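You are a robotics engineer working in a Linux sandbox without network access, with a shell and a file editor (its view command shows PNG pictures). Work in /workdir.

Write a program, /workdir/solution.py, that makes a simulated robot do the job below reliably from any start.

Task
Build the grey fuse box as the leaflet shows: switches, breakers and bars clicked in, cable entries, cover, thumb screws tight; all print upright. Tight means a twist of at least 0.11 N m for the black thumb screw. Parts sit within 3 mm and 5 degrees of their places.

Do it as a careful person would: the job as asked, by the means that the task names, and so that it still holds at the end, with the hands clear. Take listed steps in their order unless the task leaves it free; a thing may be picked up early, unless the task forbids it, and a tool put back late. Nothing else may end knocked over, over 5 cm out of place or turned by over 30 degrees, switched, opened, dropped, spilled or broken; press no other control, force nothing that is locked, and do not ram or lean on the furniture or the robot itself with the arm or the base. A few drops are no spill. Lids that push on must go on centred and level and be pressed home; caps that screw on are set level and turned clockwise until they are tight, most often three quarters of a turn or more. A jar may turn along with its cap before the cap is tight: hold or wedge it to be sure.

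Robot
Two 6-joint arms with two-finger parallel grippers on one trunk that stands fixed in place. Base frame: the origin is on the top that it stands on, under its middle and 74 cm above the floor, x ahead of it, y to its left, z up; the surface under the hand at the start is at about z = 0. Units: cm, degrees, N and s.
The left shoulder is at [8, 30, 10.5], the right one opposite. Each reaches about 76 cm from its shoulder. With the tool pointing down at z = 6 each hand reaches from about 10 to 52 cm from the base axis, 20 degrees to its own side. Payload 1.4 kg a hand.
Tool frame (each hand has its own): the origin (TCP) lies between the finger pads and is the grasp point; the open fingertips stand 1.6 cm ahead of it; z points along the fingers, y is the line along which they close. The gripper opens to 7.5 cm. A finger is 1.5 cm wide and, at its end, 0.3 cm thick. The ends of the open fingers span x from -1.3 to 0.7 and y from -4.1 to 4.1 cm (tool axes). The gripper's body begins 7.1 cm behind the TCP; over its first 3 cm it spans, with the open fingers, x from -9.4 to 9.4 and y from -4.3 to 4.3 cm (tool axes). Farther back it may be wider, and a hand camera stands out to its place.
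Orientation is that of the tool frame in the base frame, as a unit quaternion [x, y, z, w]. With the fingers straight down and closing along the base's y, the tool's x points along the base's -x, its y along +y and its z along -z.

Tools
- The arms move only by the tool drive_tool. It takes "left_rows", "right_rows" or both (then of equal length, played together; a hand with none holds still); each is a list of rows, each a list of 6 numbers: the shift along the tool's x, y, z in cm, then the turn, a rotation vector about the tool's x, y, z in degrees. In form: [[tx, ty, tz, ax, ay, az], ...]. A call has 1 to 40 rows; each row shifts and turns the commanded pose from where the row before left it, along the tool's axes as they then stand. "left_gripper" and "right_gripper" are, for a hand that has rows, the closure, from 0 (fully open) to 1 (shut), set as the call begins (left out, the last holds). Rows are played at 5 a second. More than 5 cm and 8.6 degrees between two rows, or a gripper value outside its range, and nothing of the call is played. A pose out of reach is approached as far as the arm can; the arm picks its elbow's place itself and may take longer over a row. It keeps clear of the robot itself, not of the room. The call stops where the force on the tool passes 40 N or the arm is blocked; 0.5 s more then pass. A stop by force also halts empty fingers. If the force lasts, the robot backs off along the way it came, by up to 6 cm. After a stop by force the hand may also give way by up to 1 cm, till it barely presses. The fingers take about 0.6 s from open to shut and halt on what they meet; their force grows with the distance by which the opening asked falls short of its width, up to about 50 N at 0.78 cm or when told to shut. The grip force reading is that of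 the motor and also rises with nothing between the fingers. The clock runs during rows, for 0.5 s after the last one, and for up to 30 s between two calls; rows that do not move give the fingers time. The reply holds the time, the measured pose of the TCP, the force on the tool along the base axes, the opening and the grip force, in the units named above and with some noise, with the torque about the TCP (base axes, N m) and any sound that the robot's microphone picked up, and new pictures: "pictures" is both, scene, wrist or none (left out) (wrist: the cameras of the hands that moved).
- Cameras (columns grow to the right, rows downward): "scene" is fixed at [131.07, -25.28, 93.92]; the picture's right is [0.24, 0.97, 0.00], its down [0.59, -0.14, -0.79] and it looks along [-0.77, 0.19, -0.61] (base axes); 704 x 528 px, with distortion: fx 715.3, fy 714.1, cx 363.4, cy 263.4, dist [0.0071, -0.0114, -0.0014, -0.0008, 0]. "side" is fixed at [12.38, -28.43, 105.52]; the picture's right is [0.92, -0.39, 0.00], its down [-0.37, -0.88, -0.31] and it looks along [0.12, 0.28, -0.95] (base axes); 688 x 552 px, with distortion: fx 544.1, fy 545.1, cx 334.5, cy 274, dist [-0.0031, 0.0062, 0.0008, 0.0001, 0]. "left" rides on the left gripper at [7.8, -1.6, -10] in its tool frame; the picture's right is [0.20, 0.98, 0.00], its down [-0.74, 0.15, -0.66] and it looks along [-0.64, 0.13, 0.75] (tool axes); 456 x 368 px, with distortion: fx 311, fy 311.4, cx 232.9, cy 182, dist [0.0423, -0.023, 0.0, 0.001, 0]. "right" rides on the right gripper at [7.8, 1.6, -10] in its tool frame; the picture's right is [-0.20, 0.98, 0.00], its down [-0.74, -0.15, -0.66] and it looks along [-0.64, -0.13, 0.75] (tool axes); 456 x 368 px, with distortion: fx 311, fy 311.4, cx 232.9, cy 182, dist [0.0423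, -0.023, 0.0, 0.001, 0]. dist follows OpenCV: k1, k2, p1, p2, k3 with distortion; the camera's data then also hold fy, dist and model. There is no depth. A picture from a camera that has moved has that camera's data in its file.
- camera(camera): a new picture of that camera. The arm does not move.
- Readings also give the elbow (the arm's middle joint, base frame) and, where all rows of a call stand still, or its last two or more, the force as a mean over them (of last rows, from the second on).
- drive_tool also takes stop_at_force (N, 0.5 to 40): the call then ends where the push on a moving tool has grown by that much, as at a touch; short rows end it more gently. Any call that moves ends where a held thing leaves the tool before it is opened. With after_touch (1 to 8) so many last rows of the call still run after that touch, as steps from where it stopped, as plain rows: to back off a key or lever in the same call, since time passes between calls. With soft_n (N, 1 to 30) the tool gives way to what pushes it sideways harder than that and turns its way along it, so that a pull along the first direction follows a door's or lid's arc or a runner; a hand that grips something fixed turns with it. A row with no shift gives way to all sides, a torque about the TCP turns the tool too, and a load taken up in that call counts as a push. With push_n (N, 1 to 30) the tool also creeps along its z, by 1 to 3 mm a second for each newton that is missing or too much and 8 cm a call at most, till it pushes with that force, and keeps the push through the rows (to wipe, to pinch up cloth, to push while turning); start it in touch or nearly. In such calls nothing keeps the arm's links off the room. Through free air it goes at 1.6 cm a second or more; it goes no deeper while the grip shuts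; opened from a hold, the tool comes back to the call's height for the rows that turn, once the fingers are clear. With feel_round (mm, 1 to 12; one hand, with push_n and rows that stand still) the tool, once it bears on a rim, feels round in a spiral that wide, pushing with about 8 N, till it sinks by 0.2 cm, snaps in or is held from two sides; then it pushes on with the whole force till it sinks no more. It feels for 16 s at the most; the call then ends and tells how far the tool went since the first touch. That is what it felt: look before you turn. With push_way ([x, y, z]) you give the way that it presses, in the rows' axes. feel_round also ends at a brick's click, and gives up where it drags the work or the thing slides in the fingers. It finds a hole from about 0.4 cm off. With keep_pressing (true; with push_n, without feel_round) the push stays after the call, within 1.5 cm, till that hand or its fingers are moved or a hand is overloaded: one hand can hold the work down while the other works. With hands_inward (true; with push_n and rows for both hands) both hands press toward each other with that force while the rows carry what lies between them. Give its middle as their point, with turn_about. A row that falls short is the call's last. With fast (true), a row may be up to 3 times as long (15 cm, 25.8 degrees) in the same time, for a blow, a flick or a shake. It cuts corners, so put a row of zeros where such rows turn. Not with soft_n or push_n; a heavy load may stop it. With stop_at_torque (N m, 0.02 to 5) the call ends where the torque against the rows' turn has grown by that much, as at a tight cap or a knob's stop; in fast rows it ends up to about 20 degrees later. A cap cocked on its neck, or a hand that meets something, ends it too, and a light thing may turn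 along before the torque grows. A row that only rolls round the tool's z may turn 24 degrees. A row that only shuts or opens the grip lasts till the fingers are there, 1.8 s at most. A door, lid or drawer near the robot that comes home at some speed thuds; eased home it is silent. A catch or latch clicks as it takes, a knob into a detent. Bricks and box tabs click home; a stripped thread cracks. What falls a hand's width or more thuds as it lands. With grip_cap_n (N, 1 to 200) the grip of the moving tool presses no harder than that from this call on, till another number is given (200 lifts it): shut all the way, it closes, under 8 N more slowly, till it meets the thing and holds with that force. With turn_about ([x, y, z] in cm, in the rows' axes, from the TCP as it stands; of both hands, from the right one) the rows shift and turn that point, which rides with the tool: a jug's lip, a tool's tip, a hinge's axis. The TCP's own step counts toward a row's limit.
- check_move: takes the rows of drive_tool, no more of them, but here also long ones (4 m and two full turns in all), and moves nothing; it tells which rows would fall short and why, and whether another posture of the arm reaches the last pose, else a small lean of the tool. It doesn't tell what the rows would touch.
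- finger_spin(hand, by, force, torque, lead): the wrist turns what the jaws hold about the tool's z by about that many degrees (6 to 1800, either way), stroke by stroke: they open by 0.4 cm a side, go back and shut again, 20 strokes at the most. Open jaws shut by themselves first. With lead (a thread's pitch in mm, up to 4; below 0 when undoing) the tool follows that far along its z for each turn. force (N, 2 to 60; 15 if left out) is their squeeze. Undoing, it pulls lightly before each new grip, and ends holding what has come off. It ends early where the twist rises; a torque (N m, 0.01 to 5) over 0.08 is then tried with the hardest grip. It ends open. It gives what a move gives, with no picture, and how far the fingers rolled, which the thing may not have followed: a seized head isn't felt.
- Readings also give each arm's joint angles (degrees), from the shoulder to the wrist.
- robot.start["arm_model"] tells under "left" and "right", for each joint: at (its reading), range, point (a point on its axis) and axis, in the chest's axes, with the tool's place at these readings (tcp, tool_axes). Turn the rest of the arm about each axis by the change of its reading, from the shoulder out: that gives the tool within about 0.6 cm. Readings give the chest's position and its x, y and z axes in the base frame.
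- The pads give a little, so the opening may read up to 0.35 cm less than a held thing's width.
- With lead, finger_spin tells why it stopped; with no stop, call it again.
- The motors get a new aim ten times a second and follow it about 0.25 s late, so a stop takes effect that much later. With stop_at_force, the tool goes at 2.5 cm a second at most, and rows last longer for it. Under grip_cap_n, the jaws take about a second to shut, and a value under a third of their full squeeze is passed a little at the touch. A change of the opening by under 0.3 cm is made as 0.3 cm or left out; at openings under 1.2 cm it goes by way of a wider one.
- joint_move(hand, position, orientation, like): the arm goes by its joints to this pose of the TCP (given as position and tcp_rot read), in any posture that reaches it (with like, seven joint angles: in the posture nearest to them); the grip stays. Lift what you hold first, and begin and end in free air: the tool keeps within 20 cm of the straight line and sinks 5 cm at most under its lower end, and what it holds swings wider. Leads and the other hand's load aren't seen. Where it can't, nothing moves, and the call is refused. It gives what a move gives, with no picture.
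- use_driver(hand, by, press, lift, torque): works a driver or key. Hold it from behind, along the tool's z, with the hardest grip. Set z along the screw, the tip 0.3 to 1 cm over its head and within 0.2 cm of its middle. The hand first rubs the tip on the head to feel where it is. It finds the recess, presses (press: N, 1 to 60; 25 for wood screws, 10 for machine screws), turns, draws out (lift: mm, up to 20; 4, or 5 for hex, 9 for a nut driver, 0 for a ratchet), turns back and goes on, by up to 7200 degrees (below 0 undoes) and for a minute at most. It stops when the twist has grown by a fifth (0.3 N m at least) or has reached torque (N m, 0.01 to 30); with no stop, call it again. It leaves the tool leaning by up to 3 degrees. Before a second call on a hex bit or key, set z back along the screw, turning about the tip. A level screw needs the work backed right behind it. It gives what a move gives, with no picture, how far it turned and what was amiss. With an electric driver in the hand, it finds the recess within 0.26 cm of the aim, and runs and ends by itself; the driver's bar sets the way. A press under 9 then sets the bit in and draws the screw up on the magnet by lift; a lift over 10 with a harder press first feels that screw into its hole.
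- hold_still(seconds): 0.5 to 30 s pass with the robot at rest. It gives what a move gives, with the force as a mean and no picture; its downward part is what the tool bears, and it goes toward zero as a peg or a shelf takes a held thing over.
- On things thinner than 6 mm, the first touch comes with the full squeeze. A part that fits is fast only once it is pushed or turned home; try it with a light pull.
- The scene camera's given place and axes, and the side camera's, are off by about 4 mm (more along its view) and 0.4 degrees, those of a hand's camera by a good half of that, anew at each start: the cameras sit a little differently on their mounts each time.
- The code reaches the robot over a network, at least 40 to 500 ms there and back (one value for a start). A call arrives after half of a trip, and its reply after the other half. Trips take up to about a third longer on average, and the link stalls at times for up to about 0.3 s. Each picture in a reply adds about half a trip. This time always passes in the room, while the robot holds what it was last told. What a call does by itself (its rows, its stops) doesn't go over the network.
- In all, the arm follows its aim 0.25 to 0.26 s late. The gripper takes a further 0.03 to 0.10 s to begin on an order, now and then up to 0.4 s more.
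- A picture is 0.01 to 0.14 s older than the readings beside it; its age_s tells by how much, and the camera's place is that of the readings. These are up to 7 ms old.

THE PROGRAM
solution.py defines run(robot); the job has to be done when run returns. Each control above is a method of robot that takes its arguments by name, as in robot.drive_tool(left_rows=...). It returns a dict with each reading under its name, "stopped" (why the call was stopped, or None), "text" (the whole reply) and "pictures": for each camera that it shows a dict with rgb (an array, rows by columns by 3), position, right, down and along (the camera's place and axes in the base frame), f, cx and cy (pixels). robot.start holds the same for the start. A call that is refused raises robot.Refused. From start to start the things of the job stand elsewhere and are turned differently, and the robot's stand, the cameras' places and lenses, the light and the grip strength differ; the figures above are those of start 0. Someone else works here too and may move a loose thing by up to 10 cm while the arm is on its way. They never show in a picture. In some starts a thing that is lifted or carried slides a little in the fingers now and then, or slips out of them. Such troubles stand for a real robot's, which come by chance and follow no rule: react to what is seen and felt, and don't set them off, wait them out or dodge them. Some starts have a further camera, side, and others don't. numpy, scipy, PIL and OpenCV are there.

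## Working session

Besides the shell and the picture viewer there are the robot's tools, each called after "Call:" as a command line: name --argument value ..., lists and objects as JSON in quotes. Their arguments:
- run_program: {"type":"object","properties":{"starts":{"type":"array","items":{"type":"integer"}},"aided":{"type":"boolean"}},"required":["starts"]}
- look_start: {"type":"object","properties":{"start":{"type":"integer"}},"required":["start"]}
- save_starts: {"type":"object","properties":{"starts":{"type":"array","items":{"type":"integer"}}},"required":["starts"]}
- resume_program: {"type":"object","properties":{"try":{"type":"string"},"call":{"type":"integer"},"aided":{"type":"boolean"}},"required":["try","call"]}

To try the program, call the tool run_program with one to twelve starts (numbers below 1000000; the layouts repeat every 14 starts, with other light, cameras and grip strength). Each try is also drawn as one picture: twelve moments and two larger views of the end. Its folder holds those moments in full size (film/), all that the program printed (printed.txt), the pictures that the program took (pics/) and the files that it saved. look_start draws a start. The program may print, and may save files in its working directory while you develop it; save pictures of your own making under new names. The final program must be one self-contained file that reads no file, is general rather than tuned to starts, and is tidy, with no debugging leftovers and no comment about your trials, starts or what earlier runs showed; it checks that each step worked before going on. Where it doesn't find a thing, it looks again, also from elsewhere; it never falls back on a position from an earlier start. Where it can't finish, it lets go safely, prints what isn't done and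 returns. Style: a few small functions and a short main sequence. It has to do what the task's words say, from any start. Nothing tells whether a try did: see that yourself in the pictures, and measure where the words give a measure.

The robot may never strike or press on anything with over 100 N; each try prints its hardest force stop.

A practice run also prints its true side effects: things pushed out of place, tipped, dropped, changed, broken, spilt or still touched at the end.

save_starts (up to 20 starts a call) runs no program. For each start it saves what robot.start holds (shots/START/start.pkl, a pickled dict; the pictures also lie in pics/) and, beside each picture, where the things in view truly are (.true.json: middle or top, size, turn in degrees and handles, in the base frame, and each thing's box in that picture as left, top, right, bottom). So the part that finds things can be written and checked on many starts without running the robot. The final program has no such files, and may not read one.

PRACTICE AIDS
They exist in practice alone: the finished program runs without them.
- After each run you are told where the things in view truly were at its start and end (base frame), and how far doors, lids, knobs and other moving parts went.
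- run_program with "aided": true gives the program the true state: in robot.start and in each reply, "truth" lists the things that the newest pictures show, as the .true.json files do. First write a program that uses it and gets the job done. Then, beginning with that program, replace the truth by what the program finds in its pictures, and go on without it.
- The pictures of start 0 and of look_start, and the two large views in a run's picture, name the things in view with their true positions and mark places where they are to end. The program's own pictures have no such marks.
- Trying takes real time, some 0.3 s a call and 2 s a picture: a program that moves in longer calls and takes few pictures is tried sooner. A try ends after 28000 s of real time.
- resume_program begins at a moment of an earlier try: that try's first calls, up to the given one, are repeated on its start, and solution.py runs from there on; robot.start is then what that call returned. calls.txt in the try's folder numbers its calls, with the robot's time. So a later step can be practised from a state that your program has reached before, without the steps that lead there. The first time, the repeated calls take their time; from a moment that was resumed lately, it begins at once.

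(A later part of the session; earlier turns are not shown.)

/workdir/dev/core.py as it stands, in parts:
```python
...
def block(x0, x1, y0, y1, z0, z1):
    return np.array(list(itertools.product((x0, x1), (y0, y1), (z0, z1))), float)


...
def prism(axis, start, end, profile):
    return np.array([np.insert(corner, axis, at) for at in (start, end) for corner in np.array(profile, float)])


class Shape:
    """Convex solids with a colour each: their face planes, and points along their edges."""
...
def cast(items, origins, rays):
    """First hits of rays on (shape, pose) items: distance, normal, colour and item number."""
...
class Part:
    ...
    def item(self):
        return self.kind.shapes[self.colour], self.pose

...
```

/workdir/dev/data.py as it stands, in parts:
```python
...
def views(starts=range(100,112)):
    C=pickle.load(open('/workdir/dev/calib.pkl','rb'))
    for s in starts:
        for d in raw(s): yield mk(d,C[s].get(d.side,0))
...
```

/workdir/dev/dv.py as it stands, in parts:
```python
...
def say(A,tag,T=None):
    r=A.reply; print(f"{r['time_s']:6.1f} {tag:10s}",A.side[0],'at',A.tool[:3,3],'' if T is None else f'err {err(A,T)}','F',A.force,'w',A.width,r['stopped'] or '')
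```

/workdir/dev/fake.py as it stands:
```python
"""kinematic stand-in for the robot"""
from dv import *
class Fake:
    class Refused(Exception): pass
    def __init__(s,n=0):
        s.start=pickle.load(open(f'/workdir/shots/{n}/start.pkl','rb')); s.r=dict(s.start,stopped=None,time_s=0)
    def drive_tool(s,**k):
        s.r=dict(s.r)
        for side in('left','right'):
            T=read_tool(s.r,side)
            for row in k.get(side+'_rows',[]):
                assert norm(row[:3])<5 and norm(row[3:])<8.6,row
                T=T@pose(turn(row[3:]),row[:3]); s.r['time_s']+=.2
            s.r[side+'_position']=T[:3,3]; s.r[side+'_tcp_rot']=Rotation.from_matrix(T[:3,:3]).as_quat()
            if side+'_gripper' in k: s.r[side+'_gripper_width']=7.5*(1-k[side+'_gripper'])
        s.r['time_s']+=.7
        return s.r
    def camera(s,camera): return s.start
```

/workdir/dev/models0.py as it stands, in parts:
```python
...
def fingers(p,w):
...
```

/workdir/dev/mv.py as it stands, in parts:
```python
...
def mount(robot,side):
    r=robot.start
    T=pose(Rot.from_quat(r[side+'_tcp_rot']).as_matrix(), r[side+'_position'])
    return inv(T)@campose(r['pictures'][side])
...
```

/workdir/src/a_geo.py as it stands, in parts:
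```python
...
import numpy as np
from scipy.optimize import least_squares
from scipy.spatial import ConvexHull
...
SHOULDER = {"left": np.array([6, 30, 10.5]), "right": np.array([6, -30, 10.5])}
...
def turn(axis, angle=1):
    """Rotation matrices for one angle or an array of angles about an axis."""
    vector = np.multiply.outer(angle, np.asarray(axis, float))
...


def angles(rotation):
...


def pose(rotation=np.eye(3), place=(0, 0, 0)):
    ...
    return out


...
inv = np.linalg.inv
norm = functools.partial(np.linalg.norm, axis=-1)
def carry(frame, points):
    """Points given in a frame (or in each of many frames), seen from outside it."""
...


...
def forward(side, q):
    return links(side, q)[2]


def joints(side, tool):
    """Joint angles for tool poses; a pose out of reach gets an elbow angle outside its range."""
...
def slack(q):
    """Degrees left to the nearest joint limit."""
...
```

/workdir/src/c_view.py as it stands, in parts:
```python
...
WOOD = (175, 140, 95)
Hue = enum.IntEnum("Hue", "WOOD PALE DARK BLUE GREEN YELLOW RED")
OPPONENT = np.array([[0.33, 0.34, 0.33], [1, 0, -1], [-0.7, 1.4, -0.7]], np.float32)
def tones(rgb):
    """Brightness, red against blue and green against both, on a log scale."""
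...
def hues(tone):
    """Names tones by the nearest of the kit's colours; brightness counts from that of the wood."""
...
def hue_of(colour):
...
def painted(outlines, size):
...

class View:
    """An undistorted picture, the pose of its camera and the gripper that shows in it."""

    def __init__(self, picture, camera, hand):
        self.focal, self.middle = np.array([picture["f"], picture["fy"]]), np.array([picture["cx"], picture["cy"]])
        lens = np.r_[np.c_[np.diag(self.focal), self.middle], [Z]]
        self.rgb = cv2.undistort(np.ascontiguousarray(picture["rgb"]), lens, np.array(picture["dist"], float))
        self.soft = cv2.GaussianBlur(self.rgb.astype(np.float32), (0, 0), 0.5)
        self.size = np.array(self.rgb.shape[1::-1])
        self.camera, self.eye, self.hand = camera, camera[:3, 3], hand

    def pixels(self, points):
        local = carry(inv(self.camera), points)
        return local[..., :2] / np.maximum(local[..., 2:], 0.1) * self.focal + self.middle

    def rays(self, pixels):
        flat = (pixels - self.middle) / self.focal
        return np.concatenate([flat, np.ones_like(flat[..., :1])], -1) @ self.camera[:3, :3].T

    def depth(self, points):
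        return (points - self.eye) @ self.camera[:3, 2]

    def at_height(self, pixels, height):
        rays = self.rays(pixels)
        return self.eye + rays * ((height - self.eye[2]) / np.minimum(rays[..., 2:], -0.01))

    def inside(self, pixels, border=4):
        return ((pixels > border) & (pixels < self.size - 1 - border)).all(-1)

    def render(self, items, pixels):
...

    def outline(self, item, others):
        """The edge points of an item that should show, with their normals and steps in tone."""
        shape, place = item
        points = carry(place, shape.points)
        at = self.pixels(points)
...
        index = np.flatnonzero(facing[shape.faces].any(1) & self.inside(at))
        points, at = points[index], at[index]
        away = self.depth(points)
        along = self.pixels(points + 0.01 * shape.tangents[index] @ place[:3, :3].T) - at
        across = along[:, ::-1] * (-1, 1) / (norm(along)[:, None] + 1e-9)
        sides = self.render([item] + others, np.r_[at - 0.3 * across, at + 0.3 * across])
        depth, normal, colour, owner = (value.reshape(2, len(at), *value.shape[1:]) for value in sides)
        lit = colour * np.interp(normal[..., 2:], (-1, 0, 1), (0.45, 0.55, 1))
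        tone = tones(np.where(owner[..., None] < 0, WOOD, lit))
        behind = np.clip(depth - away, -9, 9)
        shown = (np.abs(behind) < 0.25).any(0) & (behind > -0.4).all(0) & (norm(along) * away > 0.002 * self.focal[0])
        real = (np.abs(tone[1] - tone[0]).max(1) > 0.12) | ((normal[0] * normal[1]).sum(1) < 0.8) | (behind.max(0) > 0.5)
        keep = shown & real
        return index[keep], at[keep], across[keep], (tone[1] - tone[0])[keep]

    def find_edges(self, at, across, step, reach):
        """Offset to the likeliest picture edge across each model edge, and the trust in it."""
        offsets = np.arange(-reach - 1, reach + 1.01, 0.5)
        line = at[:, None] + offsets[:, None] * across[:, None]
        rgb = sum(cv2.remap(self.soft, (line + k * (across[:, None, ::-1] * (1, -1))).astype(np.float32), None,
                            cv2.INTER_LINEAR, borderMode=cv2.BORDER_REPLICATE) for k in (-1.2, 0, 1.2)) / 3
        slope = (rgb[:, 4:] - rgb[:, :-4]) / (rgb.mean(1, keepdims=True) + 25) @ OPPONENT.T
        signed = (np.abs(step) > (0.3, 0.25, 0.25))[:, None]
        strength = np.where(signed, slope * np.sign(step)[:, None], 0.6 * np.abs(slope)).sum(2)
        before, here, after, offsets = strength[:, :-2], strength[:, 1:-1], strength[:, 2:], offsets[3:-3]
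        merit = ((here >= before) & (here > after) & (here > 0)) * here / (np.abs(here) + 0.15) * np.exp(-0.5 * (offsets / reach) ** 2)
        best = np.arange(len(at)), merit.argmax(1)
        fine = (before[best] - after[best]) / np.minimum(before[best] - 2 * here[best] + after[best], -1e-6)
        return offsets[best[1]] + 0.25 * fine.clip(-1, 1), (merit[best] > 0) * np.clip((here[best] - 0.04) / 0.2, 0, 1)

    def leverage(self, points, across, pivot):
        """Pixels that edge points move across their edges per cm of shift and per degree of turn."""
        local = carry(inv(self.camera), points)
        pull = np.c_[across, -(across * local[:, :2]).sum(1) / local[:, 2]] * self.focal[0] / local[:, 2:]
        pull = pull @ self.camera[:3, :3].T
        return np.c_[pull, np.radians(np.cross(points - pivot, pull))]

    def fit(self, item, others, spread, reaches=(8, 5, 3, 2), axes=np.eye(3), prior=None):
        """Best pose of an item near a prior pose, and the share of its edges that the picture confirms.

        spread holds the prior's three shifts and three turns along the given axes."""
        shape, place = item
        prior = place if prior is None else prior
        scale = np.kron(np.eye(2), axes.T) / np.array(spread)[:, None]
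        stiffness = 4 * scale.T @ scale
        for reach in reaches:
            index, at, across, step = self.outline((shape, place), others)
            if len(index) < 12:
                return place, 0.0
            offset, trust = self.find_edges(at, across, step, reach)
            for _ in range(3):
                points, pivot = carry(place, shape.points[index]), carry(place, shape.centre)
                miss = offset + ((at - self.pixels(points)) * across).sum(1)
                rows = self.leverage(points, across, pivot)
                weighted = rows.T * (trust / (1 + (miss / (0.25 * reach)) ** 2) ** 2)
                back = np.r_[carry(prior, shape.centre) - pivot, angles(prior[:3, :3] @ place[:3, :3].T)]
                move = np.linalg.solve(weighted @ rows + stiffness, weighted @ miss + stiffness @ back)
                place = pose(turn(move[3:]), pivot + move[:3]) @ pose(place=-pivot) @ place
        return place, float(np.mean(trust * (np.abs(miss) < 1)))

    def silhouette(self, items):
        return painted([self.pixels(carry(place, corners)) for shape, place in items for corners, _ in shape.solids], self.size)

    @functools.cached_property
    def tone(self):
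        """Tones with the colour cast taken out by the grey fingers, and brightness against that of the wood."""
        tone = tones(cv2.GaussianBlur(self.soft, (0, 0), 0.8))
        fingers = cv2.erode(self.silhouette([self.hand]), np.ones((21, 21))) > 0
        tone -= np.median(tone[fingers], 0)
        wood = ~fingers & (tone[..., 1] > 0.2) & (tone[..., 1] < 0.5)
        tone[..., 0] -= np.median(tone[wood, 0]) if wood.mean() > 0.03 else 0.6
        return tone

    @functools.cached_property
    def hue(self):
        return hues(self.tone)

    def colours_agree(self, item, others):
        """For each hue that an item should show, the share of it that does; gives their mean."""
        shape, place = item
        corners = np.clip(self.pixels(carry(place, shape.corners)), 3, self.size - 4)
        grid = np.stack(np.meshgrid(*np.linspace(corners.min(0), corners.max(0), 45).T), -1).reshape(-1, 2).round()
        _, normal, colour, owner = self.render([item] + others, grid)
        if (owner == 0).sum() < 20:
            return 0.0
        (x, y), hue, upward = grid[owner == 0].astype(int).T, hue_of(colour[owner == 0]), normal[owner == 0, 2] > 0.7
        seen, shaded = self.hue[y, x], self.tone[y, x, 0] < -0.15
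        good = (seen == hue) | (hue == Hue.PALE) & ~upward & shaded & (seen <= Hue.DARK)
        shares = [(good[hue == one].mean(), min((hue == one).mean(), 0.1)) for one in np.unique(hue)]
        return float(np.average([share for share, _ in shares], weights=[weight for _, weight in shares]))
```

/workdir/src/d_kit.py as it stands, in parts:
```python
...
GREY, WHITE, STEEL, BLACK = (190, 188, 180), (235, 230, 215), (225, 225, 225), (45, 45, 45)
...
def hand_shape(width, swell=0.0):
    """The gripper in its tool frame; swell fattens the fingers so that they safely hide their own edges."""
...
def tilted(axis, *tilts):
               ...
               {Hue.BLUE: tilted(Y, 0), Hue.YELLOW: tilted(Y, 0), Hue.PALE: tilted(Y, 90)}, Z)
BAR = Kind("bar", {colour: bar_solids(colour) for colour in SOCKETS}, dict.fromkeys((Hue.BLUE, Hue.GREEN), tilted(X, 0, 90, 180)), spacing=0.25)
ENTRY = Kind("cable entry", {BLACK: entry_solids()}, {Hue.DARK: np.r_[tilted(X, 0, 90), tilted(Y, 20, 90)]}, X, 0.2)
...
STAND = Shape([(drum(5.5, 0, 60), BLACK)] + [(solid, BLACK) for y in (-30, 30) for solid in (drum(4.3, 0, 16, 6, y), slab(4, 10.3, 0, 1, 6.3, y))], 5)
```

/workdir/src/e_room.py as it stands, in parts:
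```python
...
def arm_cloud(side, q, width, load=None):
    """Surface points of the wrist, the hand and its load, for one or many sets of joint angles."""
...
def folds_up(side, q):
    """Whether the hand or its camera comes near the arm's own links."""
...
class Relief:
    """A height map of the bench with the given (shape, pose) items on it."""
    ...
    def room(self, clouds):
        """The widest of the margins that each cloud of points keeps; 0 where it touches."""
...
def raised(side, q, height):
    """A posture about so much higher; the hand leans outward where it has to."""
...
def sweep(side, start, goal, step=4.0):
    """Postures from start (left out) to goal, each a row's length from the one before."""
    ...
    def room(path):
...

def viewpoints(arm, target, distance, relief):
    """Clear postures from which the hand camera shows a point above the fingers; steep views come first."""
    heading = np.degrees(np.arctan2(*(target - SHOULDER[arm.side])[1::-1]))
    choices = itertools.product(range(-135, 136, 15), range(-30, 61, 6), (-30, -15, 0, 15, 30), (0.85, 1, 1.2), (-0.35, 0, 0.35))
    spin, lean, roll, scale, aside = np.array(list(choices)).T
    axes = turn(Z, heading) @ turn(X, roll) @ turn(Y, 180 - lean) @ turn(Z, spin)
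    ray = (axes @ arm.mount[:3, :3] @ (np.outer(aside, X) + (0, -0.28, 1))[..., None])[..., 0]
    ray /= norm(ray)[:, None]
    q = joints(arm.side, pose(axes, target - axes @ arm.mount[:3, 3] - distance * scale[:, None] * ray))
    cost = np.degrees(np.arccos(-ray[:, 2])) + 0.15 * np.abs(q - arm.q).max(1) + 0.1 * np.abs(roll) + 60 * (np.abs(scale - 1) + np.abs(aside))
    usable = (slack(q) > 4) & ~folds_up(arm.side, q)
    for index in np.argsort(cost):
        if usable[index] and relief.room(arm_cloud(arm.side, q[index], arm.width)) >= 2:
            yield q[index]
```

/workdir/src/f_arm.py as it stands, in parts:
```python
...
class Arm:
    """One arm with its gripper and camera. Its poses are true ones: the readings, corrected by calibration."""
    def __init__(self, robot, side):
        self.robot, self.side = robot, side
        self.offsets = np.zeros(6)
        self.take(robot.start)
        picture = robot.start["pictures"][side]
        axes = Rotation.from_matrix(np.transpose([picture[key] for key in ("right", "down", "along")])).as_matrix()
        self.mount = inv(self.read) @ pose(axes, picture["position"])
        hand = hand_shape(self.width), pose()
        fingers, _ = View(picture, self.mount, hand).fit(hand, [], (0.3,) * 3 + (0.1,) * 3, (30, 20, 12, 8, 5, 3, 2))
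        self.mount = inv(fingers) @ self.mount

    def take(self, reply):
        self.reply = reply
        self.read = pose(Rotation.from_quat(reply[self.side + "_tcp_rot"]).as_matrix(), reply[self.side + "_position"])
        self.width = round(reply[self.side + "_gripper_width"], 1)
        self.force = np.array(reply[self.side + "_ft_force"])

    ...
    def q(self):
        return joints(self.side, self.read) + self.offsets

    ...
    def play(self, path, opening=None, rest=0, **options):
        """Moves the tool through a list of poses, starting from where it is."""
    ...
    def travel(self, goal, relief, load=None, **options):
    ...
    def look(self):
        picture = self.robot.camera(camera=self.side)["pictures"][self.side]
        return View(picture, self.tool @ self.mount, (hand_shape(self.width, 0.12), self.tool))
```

View /workdir/v/m.png

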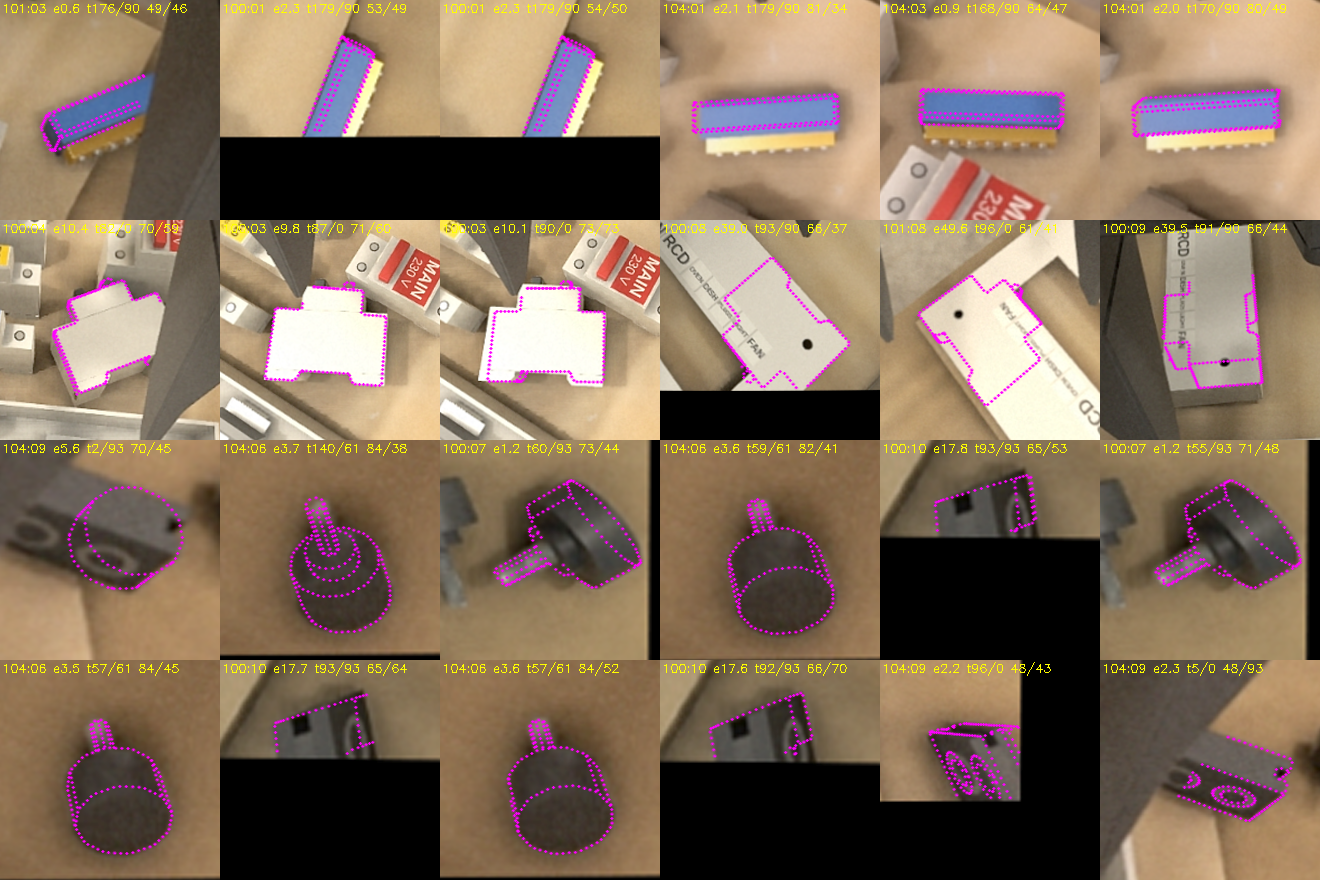

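```bash
cd /workdir/src; python - <<'E'
s=open('c_view.py').read()
a=s.index('class View:')
s=s[:a]+'''class View:
    """An undistorted picture of a hand camera, with the state of the arm that took it."""

    def __init__(self, picture, arm):
        self.focal, self.middle = np.array([picture["f"], picture["fy"]]), np.array([picture["cx"], picture["cy"]])
        lens = np.r_[np.c_[np.diag(self.focal), self.middle], [Z]]
        rgb = cv2.undistort(np.ascontiguousarray(picture["rgb"]), lens, np.array(picture["dist"], float))
        self.rgb = cv2.GaussianBlur(rgb.astype(np.float32), (0, 0), 0.5)
        self.size = np.array(rgb.shape[1::-1])
        self.arm, self.reading, self.width = arm, arm.reading, arm.width
        self.aim()
        self.fingers = self.silhouette([self.hand])

    def aim(self):
        """Places the camera by the arm's present calibration."""
        self.tool = forward(self.arm.side, self.reading + self.arm.offsets)
        self.camera = self.tool @ self.arm.mount
        self.eye, self.hand = self.camera[:3, 3], (hand_shape(self.width, 0.12), self.tool)

    def pixels(self, points):
        local = (points - self.eye) @ self.camera[:3, :3]
        return local[..., :2] / np.maximum(local[..., 2:], 0.1) * self.focal + self.middle

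    def rays(self, pixels):
        flat = (pixels - self.middle) / self.focal
        return np.concatenate([flat, np.ones_like(flat[..., :1])], -1) @ self.camera[:3, :3].T

    def depth(self, points):
        return (points - self.eye) @ self.camera[:3, 2]

    def at_height(self, pixels, height):
        rays = self.rays(pixels)
        return self.eye + rays * ((height - self.eye[2]) / np.minimum(rays[..., 2:], -0.01))

    def inside(self, pixels, border=4):
        return ((pixels > border) & (pixels < self.size - 1 - border)).all(-1)

    def shows(self, item):
        """The share of an item that is in the picture and clear of the fingers."""
        spots = self.pixels(carry(item[1], item[0].points))
        x, y = spots[self.inside(spots)].astype(int).T
        return (self.fingers[y, x] == 0).sum() / len(spots)

    def silhouette(self, items):
        return painted([self.pixels(carry(place, corners)) for shape, place in items for corners, _ in shape.solids], self.size)

    def render(self, items, pixels):
        return cast(items, self.eye, self.rays(pixels))

    @functools.cached_property
    def tone(self):
        """Tones with the colour cast taken out by the grey fingers, and brightness against that of the wood."""
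        tone = tones(cv2.GaussianBlur(self.rgb, (0, 0), 0.8))
        tone -= np.median(tone[cv2.erode(self.fingers, np.ones((21, 21))) > 0], 0)
        wood = (self.fingers == 0) & (tone[..., 1] > 0.2) & (tone[..., 1] < 0.5)
        tone[..., 0] -= np.median(tone[wood, 0]) if wood.mean() > 0.03 else 0.6
        return tone

    @functools.cached_property
    def hue(self):
        return hues(self.tone).astype(np.uint8)

    def hue_votes(self, item, others):
        """For each hue: how many pixels of an item do have it, and how many should."""
        shape, place = item
        corners = np.clip(self.pixels(carry(place, shape.corners)), 3, self.size - 4)
        grid = np.stack(np.meshgrid(*np.linspace(corners.min(0), corners.max(0), 36).T), -1).reshape(-1, 2).round()
        _, normal, colour, owner = self.render([item, self.hand] + others, grid)
        (x, y), hue, upward = grid[owner == 0].astype(int).T, hue_of(colour[owner == 0]), normal[owner == 0, 2] > 0.7
        seen, light = self.hue[y, x], self.tone[y, x, 0]
        shaded = (hue == Hue.PALE) & ~upward & (light < -0.15) & (seen <= Hue.DARK)
        shining = (hue == Hue.DARK) & (seen == Hue.PALE) & (light < 0.1) | (hue == Hue.YELLOW) & (light > 0.45)
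        return np.array([np.bincount(hue, weights, 8) for weights in ((seen == hue) | shaded | shining, None)])

    def outline(self, item, others):
        """The edge points of an item that should show, with their normals and steps in tone."""
        shape, place = item
        points = carry(place, shape.points)
        at = self.pixels(points)
        facing = shape.planes @ np.r_[carry(inv(place), self.eye), 1] > 0
        index = np.flatnonzero(facing[shape.faces].any(1) & self.inside(at))
        points, at = points[index], at[index]
        away = self.depth(points)
        along = self.pixels(points + 0.01 * shape.tangents[index] @ place[:3, :3].T) - at
        across = along[:, ::-1] * (-1, 1) / (norm(along)[:, None] + 1e-9)
        sides = self.render([item] + others, np.r_[at - 0.3 * across, at + 0.3 * across])
        depth, normal, colour, owner = (value.reshape(2, len(at), *value.shape[1:]) for value in sides)
        lit = colour * np.interp(normal[..., 2:], (-1, 0, 1), (0.45, 0.55, 1))
        tone = tones(np.where(owner[..., None] < 0, WOOD, lit))
        behind = np.clip(depth - away, -9, 9)
        shown = (np.abs(behind) < 0.25).any(0) & (behind > -0.4).all(0) & (norm(along) * away > 0.002 * self.focal[0])
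        real = (np.abs(tone[1] - tone[0]).max(1) > 0.12) | ((normal[0] * normal[1]).sum(1) < 0.8) | (behind.max(0) > 0.5)
        keep = shown & real
        return index[keep], at[keep], across[keep], (tone[1] - tone[0])[keep]

    def find_edges(self, item, others, reach):
        """Edge points of an item, their normals, how far along these the picture's edges lie, and the trust in each."""
        index, at, across, step = self.outline(item, others)
        if not len(index):
            return item[0].points[index], across, np.zeros(0), np.zeros(0)
        offsets = np.arange(-reach - 1, reach + 1.01, 0.5)
        line = at[:, None] + offsets[:, None] * across[:, None]
        rgb = sum(cv2.remap(self.rgb, (line + k * (across[:, None, ::-1] * (1, -1))).astype(np.float32), None,
                            cv2.INTER_LINEAR, borderMode=cv2.BORDER_REPLICATE) for k in (-1.2, 0, 1.2)) / 3
        slope = (rgb[:, 4:] - rgb[:, :-4]) / (rgb.mean(1, keepdims=True) + 25) @ OPPONENT.T
        signed = (np.abs(step) > (0.3, 0.25, 0.25))[:, None]
        strength = np.where(signed, slope * np.sign(step)[:, None], 0.6 * np.abs(slope)).sum(2)
        before, here, after, offsets = strength[:, :-2], strength[:, 1:-1], strength[:, 2:], offsets[3:-3]
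        merit = ((here >= before) & (here > after) & (here > 0)) * here / (np.abs(here) + 0.15) * np.exp(-0.5 * (offsets / reach) ** 2)
        best = np.arange(len(at)), merit.argmax(1)
        fine = (before[best] - after[best]) / np.minimum(before[best] - 2 * here[best] + after[best], -1e-6)
        found = (at * across).sum(1) + offsets[best[1]] + 0.25 * fine.clip(-1, 1)
        return item[0].points[index], across, found, (merit[best] > 0) * np.clip((here[best] - 0.04) / 0.2, 0, 1)

    def leverage(self, points, across, pivot):
        """Pixels that edge points move across their edges per cm of shift and per degree of turn."""
        local = (points - self.eye) @ self.camera[:3, :3]
        pull = np.c_[across, -(across * local[:, :2]).sum(1) / local[:, 2]] * self.focal[0] / local[:, 2:]
        pull = pull @ self.camera[:3, :3].T
        return np.c_[pull, np.radians(np.cross(points - pivot, pull))]


def fit(views, item, others, spread, reaches=(8, 5, 3, 2), axes=np.eye(3), prior=None):
    """Fits an item's pose to the edges in some views; gives its pose in each, and the share of edges confirmed.

    spread holds the prior's three shifts and three turns along the given axes. Since the arms are not exact,
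    the item may lie a little elsewhere in all views but the last."""
    shape, place = item
    prior = place if prior is None else prior
    scale = np.kron(np.eye(2), axes.T) / np.array(spread)[:, None]
    stiffness = 4 * block_diag(scale.T @ scale, np.eye(3 * len(views) - 3) / 0.25 ** 2)
    slips = np.zeros((len(views), 3))
    for reach in reaches:
        edges = [view.find_edges((shape, pose(place=slip) @ place), others + [view.hand] * (view.hand[0] is not shape), reach)
                 for view, slip in zip(views, slips)]
        trust = np.concatenate([edge[3] for edge in edges])
        if len(trust) < 12:
            return pose(place=slips) @ place, 0.0
        for _ in range(3):
            pivot, rows, miss = carry(place, shape.centre), [], []
            for view, slip, own, (points, across, found, _) in zip(views, slips, np.eye(len(views)), edges):
                points = carry(place, points) + slip
                lever = view.leverage(points, across, pivot)
                rows.append(np.c_[lever, np.kron(own[:-1], lever[:, :3])])
                miss.append(found - (view.pixels(points) * across).sum(1))
            rows, miss = np.concatenate(rows), np.concatenate(miss)
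            weighted = rows.T * (trust / (1 + (miss / (0.25 * reach)) ** 2) ** 2)
            back = np.r_[carry(prior, shape.centre) - pivot, angles(prior[:3, :3] @ place[:3, :3].T), -slips[:-1].ravel()]
            move = np.linalg.solve(weighted @ rows + stiffness, weighted @ miss + stiffness @ back)
            place = pose(turn(move[3:6]), pivot + move[:3]) @ pose(place=-pivot) @ place
            slips[:-1] += move[6:].reshape(-1, 3)
    return pose(place=slips) @ place, float(np.mean(trust * (np.abs(miss) < 1)))


def hue_agreement(views, shape, places, others):
    """The mean over an item's hues of the share that does show; small patches count almost like large ones."""
    good, total = sum(view.hue_votes((shape, place), others) for view, place in zip(views, places))
    return float(np.average(good / (total + 1e-9), weights=np.minimum(total, 0.1 * total.sum()) + 1e-9))

'''
open('c_view.py','w').write(s)
s=open('a_geo.py').read()
s=s.replace("from scipy.optimize","from scipy.linalg import block_diag\nfrom scipy.optimize")
open('a_geo.py','w').write(s)
s=open('d_kit.py').read()
s=s.replace("tilted(X, 0, 90, 180)), spacing","tilted(X, 0, 90)), spacing")
open('d_kit.py','w').write(s)
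s=open('f_arm.py').read()
a=s.index("        hand = hand_shape(self.width), pose()"); b=s.index("    def take")
s=s[:a]+'''        view = View(picture, self)
        view.hand = hand_shape(self.width), self.read
        (fingers,), _ = fit([view], view.hand, [], (0.3,) * 3 + (0.1,) * 3, (30, 20, 12, 8, 5, 3, 2))
        self.mount = inv(fingers) @ view.camera

'''+s[b:]
s=s.replace('''        self.width = round(''','''        self.reading = joints(self.side, self.read)
        self.width = round(''').replace("return joints(self.side, self.read) + self.offsets","return self.reading + self.offsets")
a=s.index("        picture = self.robot.camera")
s=s[:a]+'''        return View(self.robot.camera(camera=self.side)["pictures"][self.side], self)

'''
open('f_arm.py','w').write(s)
s=open('e_room.py').read()
a=s.index("def viewpoints")
s=s[:a]+'''def viewpoints(arm, target, distance, relief, earlier=()):
    """Clear postures from which the hand camera shows a point above the fingers: steeply, and unlike earlier views."""
    heading = np.degrees(np.arctan2(*(target - SHOULDER[arm.side])[1::-1]))
    choices = itertools.product(range(-135, 136, 15), range(-30, 61, 6), (-30, -15, 0, 15, 30), (0.85, 1, 1.2), (-0.3, 0, 0.3))
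    spin, lean, roll, scale, aside = np.array(list(choices)).T
    axes = turn(Z, heading) @ turn(X, roll) @ turn(Y, 180 - lean) @ turn(Z, spin)
    ray = (axes @ arm.mount[:3, :3] @ (np.outer(aside, X) + (0, -0.25, 1))[..., None])[..., 0]
    ray /= norm(ray)[:, None]
    q = joints(arm.side, pose(axes, target - axes @ arm.mount[:3, 3] - distance * scale[:, None] * ray))
    cost = np.degrees(np.arccos(-ray[:, 2])) + 0.15 * np.abs(q - arm.q).max(1) + 0.1 * np.abs(roll) + 60 * (np.abs(scale - 1) + np.abs(aside))
    for view in earlier:
        cost += 3 * np.maximum(0, 35 - np.degrees(np.arccos(np.minimum(ray @ (target - view.eye) / norm(target - view.eye), 1))))
    usable = (slack(q) > 4) & ~folds_up(arm.side, q)
    for index in np.argsort(cost):
        if usable[index] and relief.room(arm_cloud(arm.side, q[index], arm.width)) >= 2:
            yield q[index]

'''
open('e_room.py','w').write(s)
E
bash ../dev/build.sh; cd ../dev; cat > exp2.py <<'E'
from dv import *
UNKNOWN=[(Shape([(block(8,58,-46,48,0,9.3),GREY),(prism(1,-34,20,[(50,0),(64,27),(80,27),(80,0)]),GREY)],5),pose()),(STAND,pose())]
SURVEY={'left':[(30,36),(46,36),(48,20),(30,20),(36,3),(47,4),(26,2),(14,14),(12,0)],'right':[(16,-35),(30,-30),(44,-26),(44,-8),(34,0),(24,-8),(20,-22),(12,-10)]}
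HOME={'left':np.array([20,-25,105,70,0,0.]),'right':np.array([-20,-25,105,70,0,0.])}
def shot(A,n=[0]):
    r=A.robot.camera(camera=A.side); n[0]+=1
    pickle.dump(dict(side=A.side,reading=A.reading,width=A.width,mount=A.mount,pic=r['pictures'][A.side],truth=r.get('truth')),open('v%03d.pkl'%n[0],'wb'))
    return View(r['pictures'][A.side],A)
def run(robot):
    arms=[Arm(robot,s) for s in('left','right')]; rel=Relief(UNKNOWN)
    for A in arms:
        A.play(forward(A.side,sweep(A.side,A.q,raised(A.side,A.q,6))))
        A.travel(HOME[A.side],rel); say(A,'home')
    for A in arms:
        V=[]
        for p in SURVEY[A.side]:
            q=next(viewpoints(A,np.r_[p,2.],31,rel)); A.travel(q,rel); say(A,str(p),forward(A.side,q)); print(q); V.append(shot(A))
        V=[V[4]]
        for k in range(3):
            q=next(viewpoints(A,np.r_[36,1,2.],28,rel,V)); A.travel(q,rel); say(A,'box',forward(A.side,q)); print(q); V.append(shot(A))
        A.travel(HOME[A.side],rel)
E
mkdir -p /tmp/w; cd /tmp/w; /workdir/dev/py -c "
import fake,exp2
exp2.run(fake.Fake(0))" | grep -v home | paste - - | cut -c1-45,110-200
```

```text
  10.7 (30, 36)   l at [27.27 36.85 20.24] er-29.59  118.13   77.69   24.7  -108.77]
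  12.6 (46, 36)   l at [44.46 36.05 20.4 ] er  8.69   84.58   72.06   18.26 -110.83]
  14.3 (48, 20)   l at [46.59 20.63 20.4 ] er 14.72   77.27   73.     17.99 -111.91]
  16.0 (30, 20)   l at [28.32 22.31 20.24] er-27.56  117.23   75.51   24.1  -111.33]
  18.1 (36, 3)    l at [35.06  4.23 20.4 ] er  8.5    84.79   72.04   18.27 -110.79]
  19.4 (47, 4)    l at [45.87  5.05 20.4 ] er 28.2    58.49   77.76   17.54 -113.63]
  21.3 (26, 2)    l at [25.35  3.4  20.4 ] er -3.78   97.54   72.58   19.02 -107.66]
  23.0 (14, 14)   l at [13.89 15.71 15.77] er4.69 127.99  82.75  22.95 -80.97]
  24.9 (12, 0)    l at [12.36 -0.29 20.46] er -2.22   94.08   80.82   17.71 -105.1 ]
  26.6 box        l at [28.27  1.94 15.4 ] er0.94 102.62  54.31  -0.35 -75.8 ]
  29.3 box        l at [32.32  8.07 15.29] er6.5   79.59  74.63  16.79   8.29]
  32.8 box        l at [38.31  5.29 16.71] er2.68  68.19  83.13   0.07 105.69]
  40.8 (16, -35)  r at [ 20.02 -36.53  16.17] -26.74 120.62  83.26 -18.92  45.93]
  42.5 (30, -30)  r at [ 27.63 -31.24  20.37] -30.93 118.42  79.01 -24.84 108.13]
  44.2 (44, -26)  r at [ 42.5  -26.17  20.5 ]   3.82  89.77  71.9  -18.39 110.3 ]
  45.9 (44, -8)   r at [42.7  -8.77 20.5 ] er6.3   75.02  73.45 -17.81 112.6 ]
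  47.4 (34, 0)    r at [32.98 -1.11 20.5 ] er9.84  83.02  72.24 -18.08 111.54]
  48.9 (24, -8)   r at [23.06 -9.18 20.5 ] er5.58 106.9   76.42 -19.93 103.46]
  50.8 (20, -22)  r at [ 21.99 -25.47  20.9 ] -43.64 121.15  83.79 -23.89  84.9 ]
  52.7 (12, -10)  r at [ 12.49 -12.55  15.72] -37.88 131.77  76.31 -26.43  99.59]
  55.0 box        r at [27.43 -1.2  14.84] er1.36 100.62  54.02   0.62  61.4 ]
  58.3 box        r at [33.13 -6.   15.63] er5.89  79.01  73.1    0.1  -44.53]
  60.6 box        r at [41.3   0.78 17.66] er 26.18   63.9    71.92    0.12 -104.62]
```

```bash
cd /workdir/dev; sed -i 's/(44,-26),(44,-8),(34,0)/(44,-26),(52,-10),(34,0)/' exp2.py; cd /tmp/w; /workdir/dev/py -c "
import fake,exp2
exp2.run(fake.Fake(0))" | grep -A1 '(52'
```

```text
  45.9 (52, -10)  r at [ 49.03 -10.24  20.32] err [-0. -0. -0. -0.  0. -0.] F [ 1.9 -0.3  1.1] w 7.5 
[ 13.66  31.75  52.73  79.57 -17.18  99.98]
```

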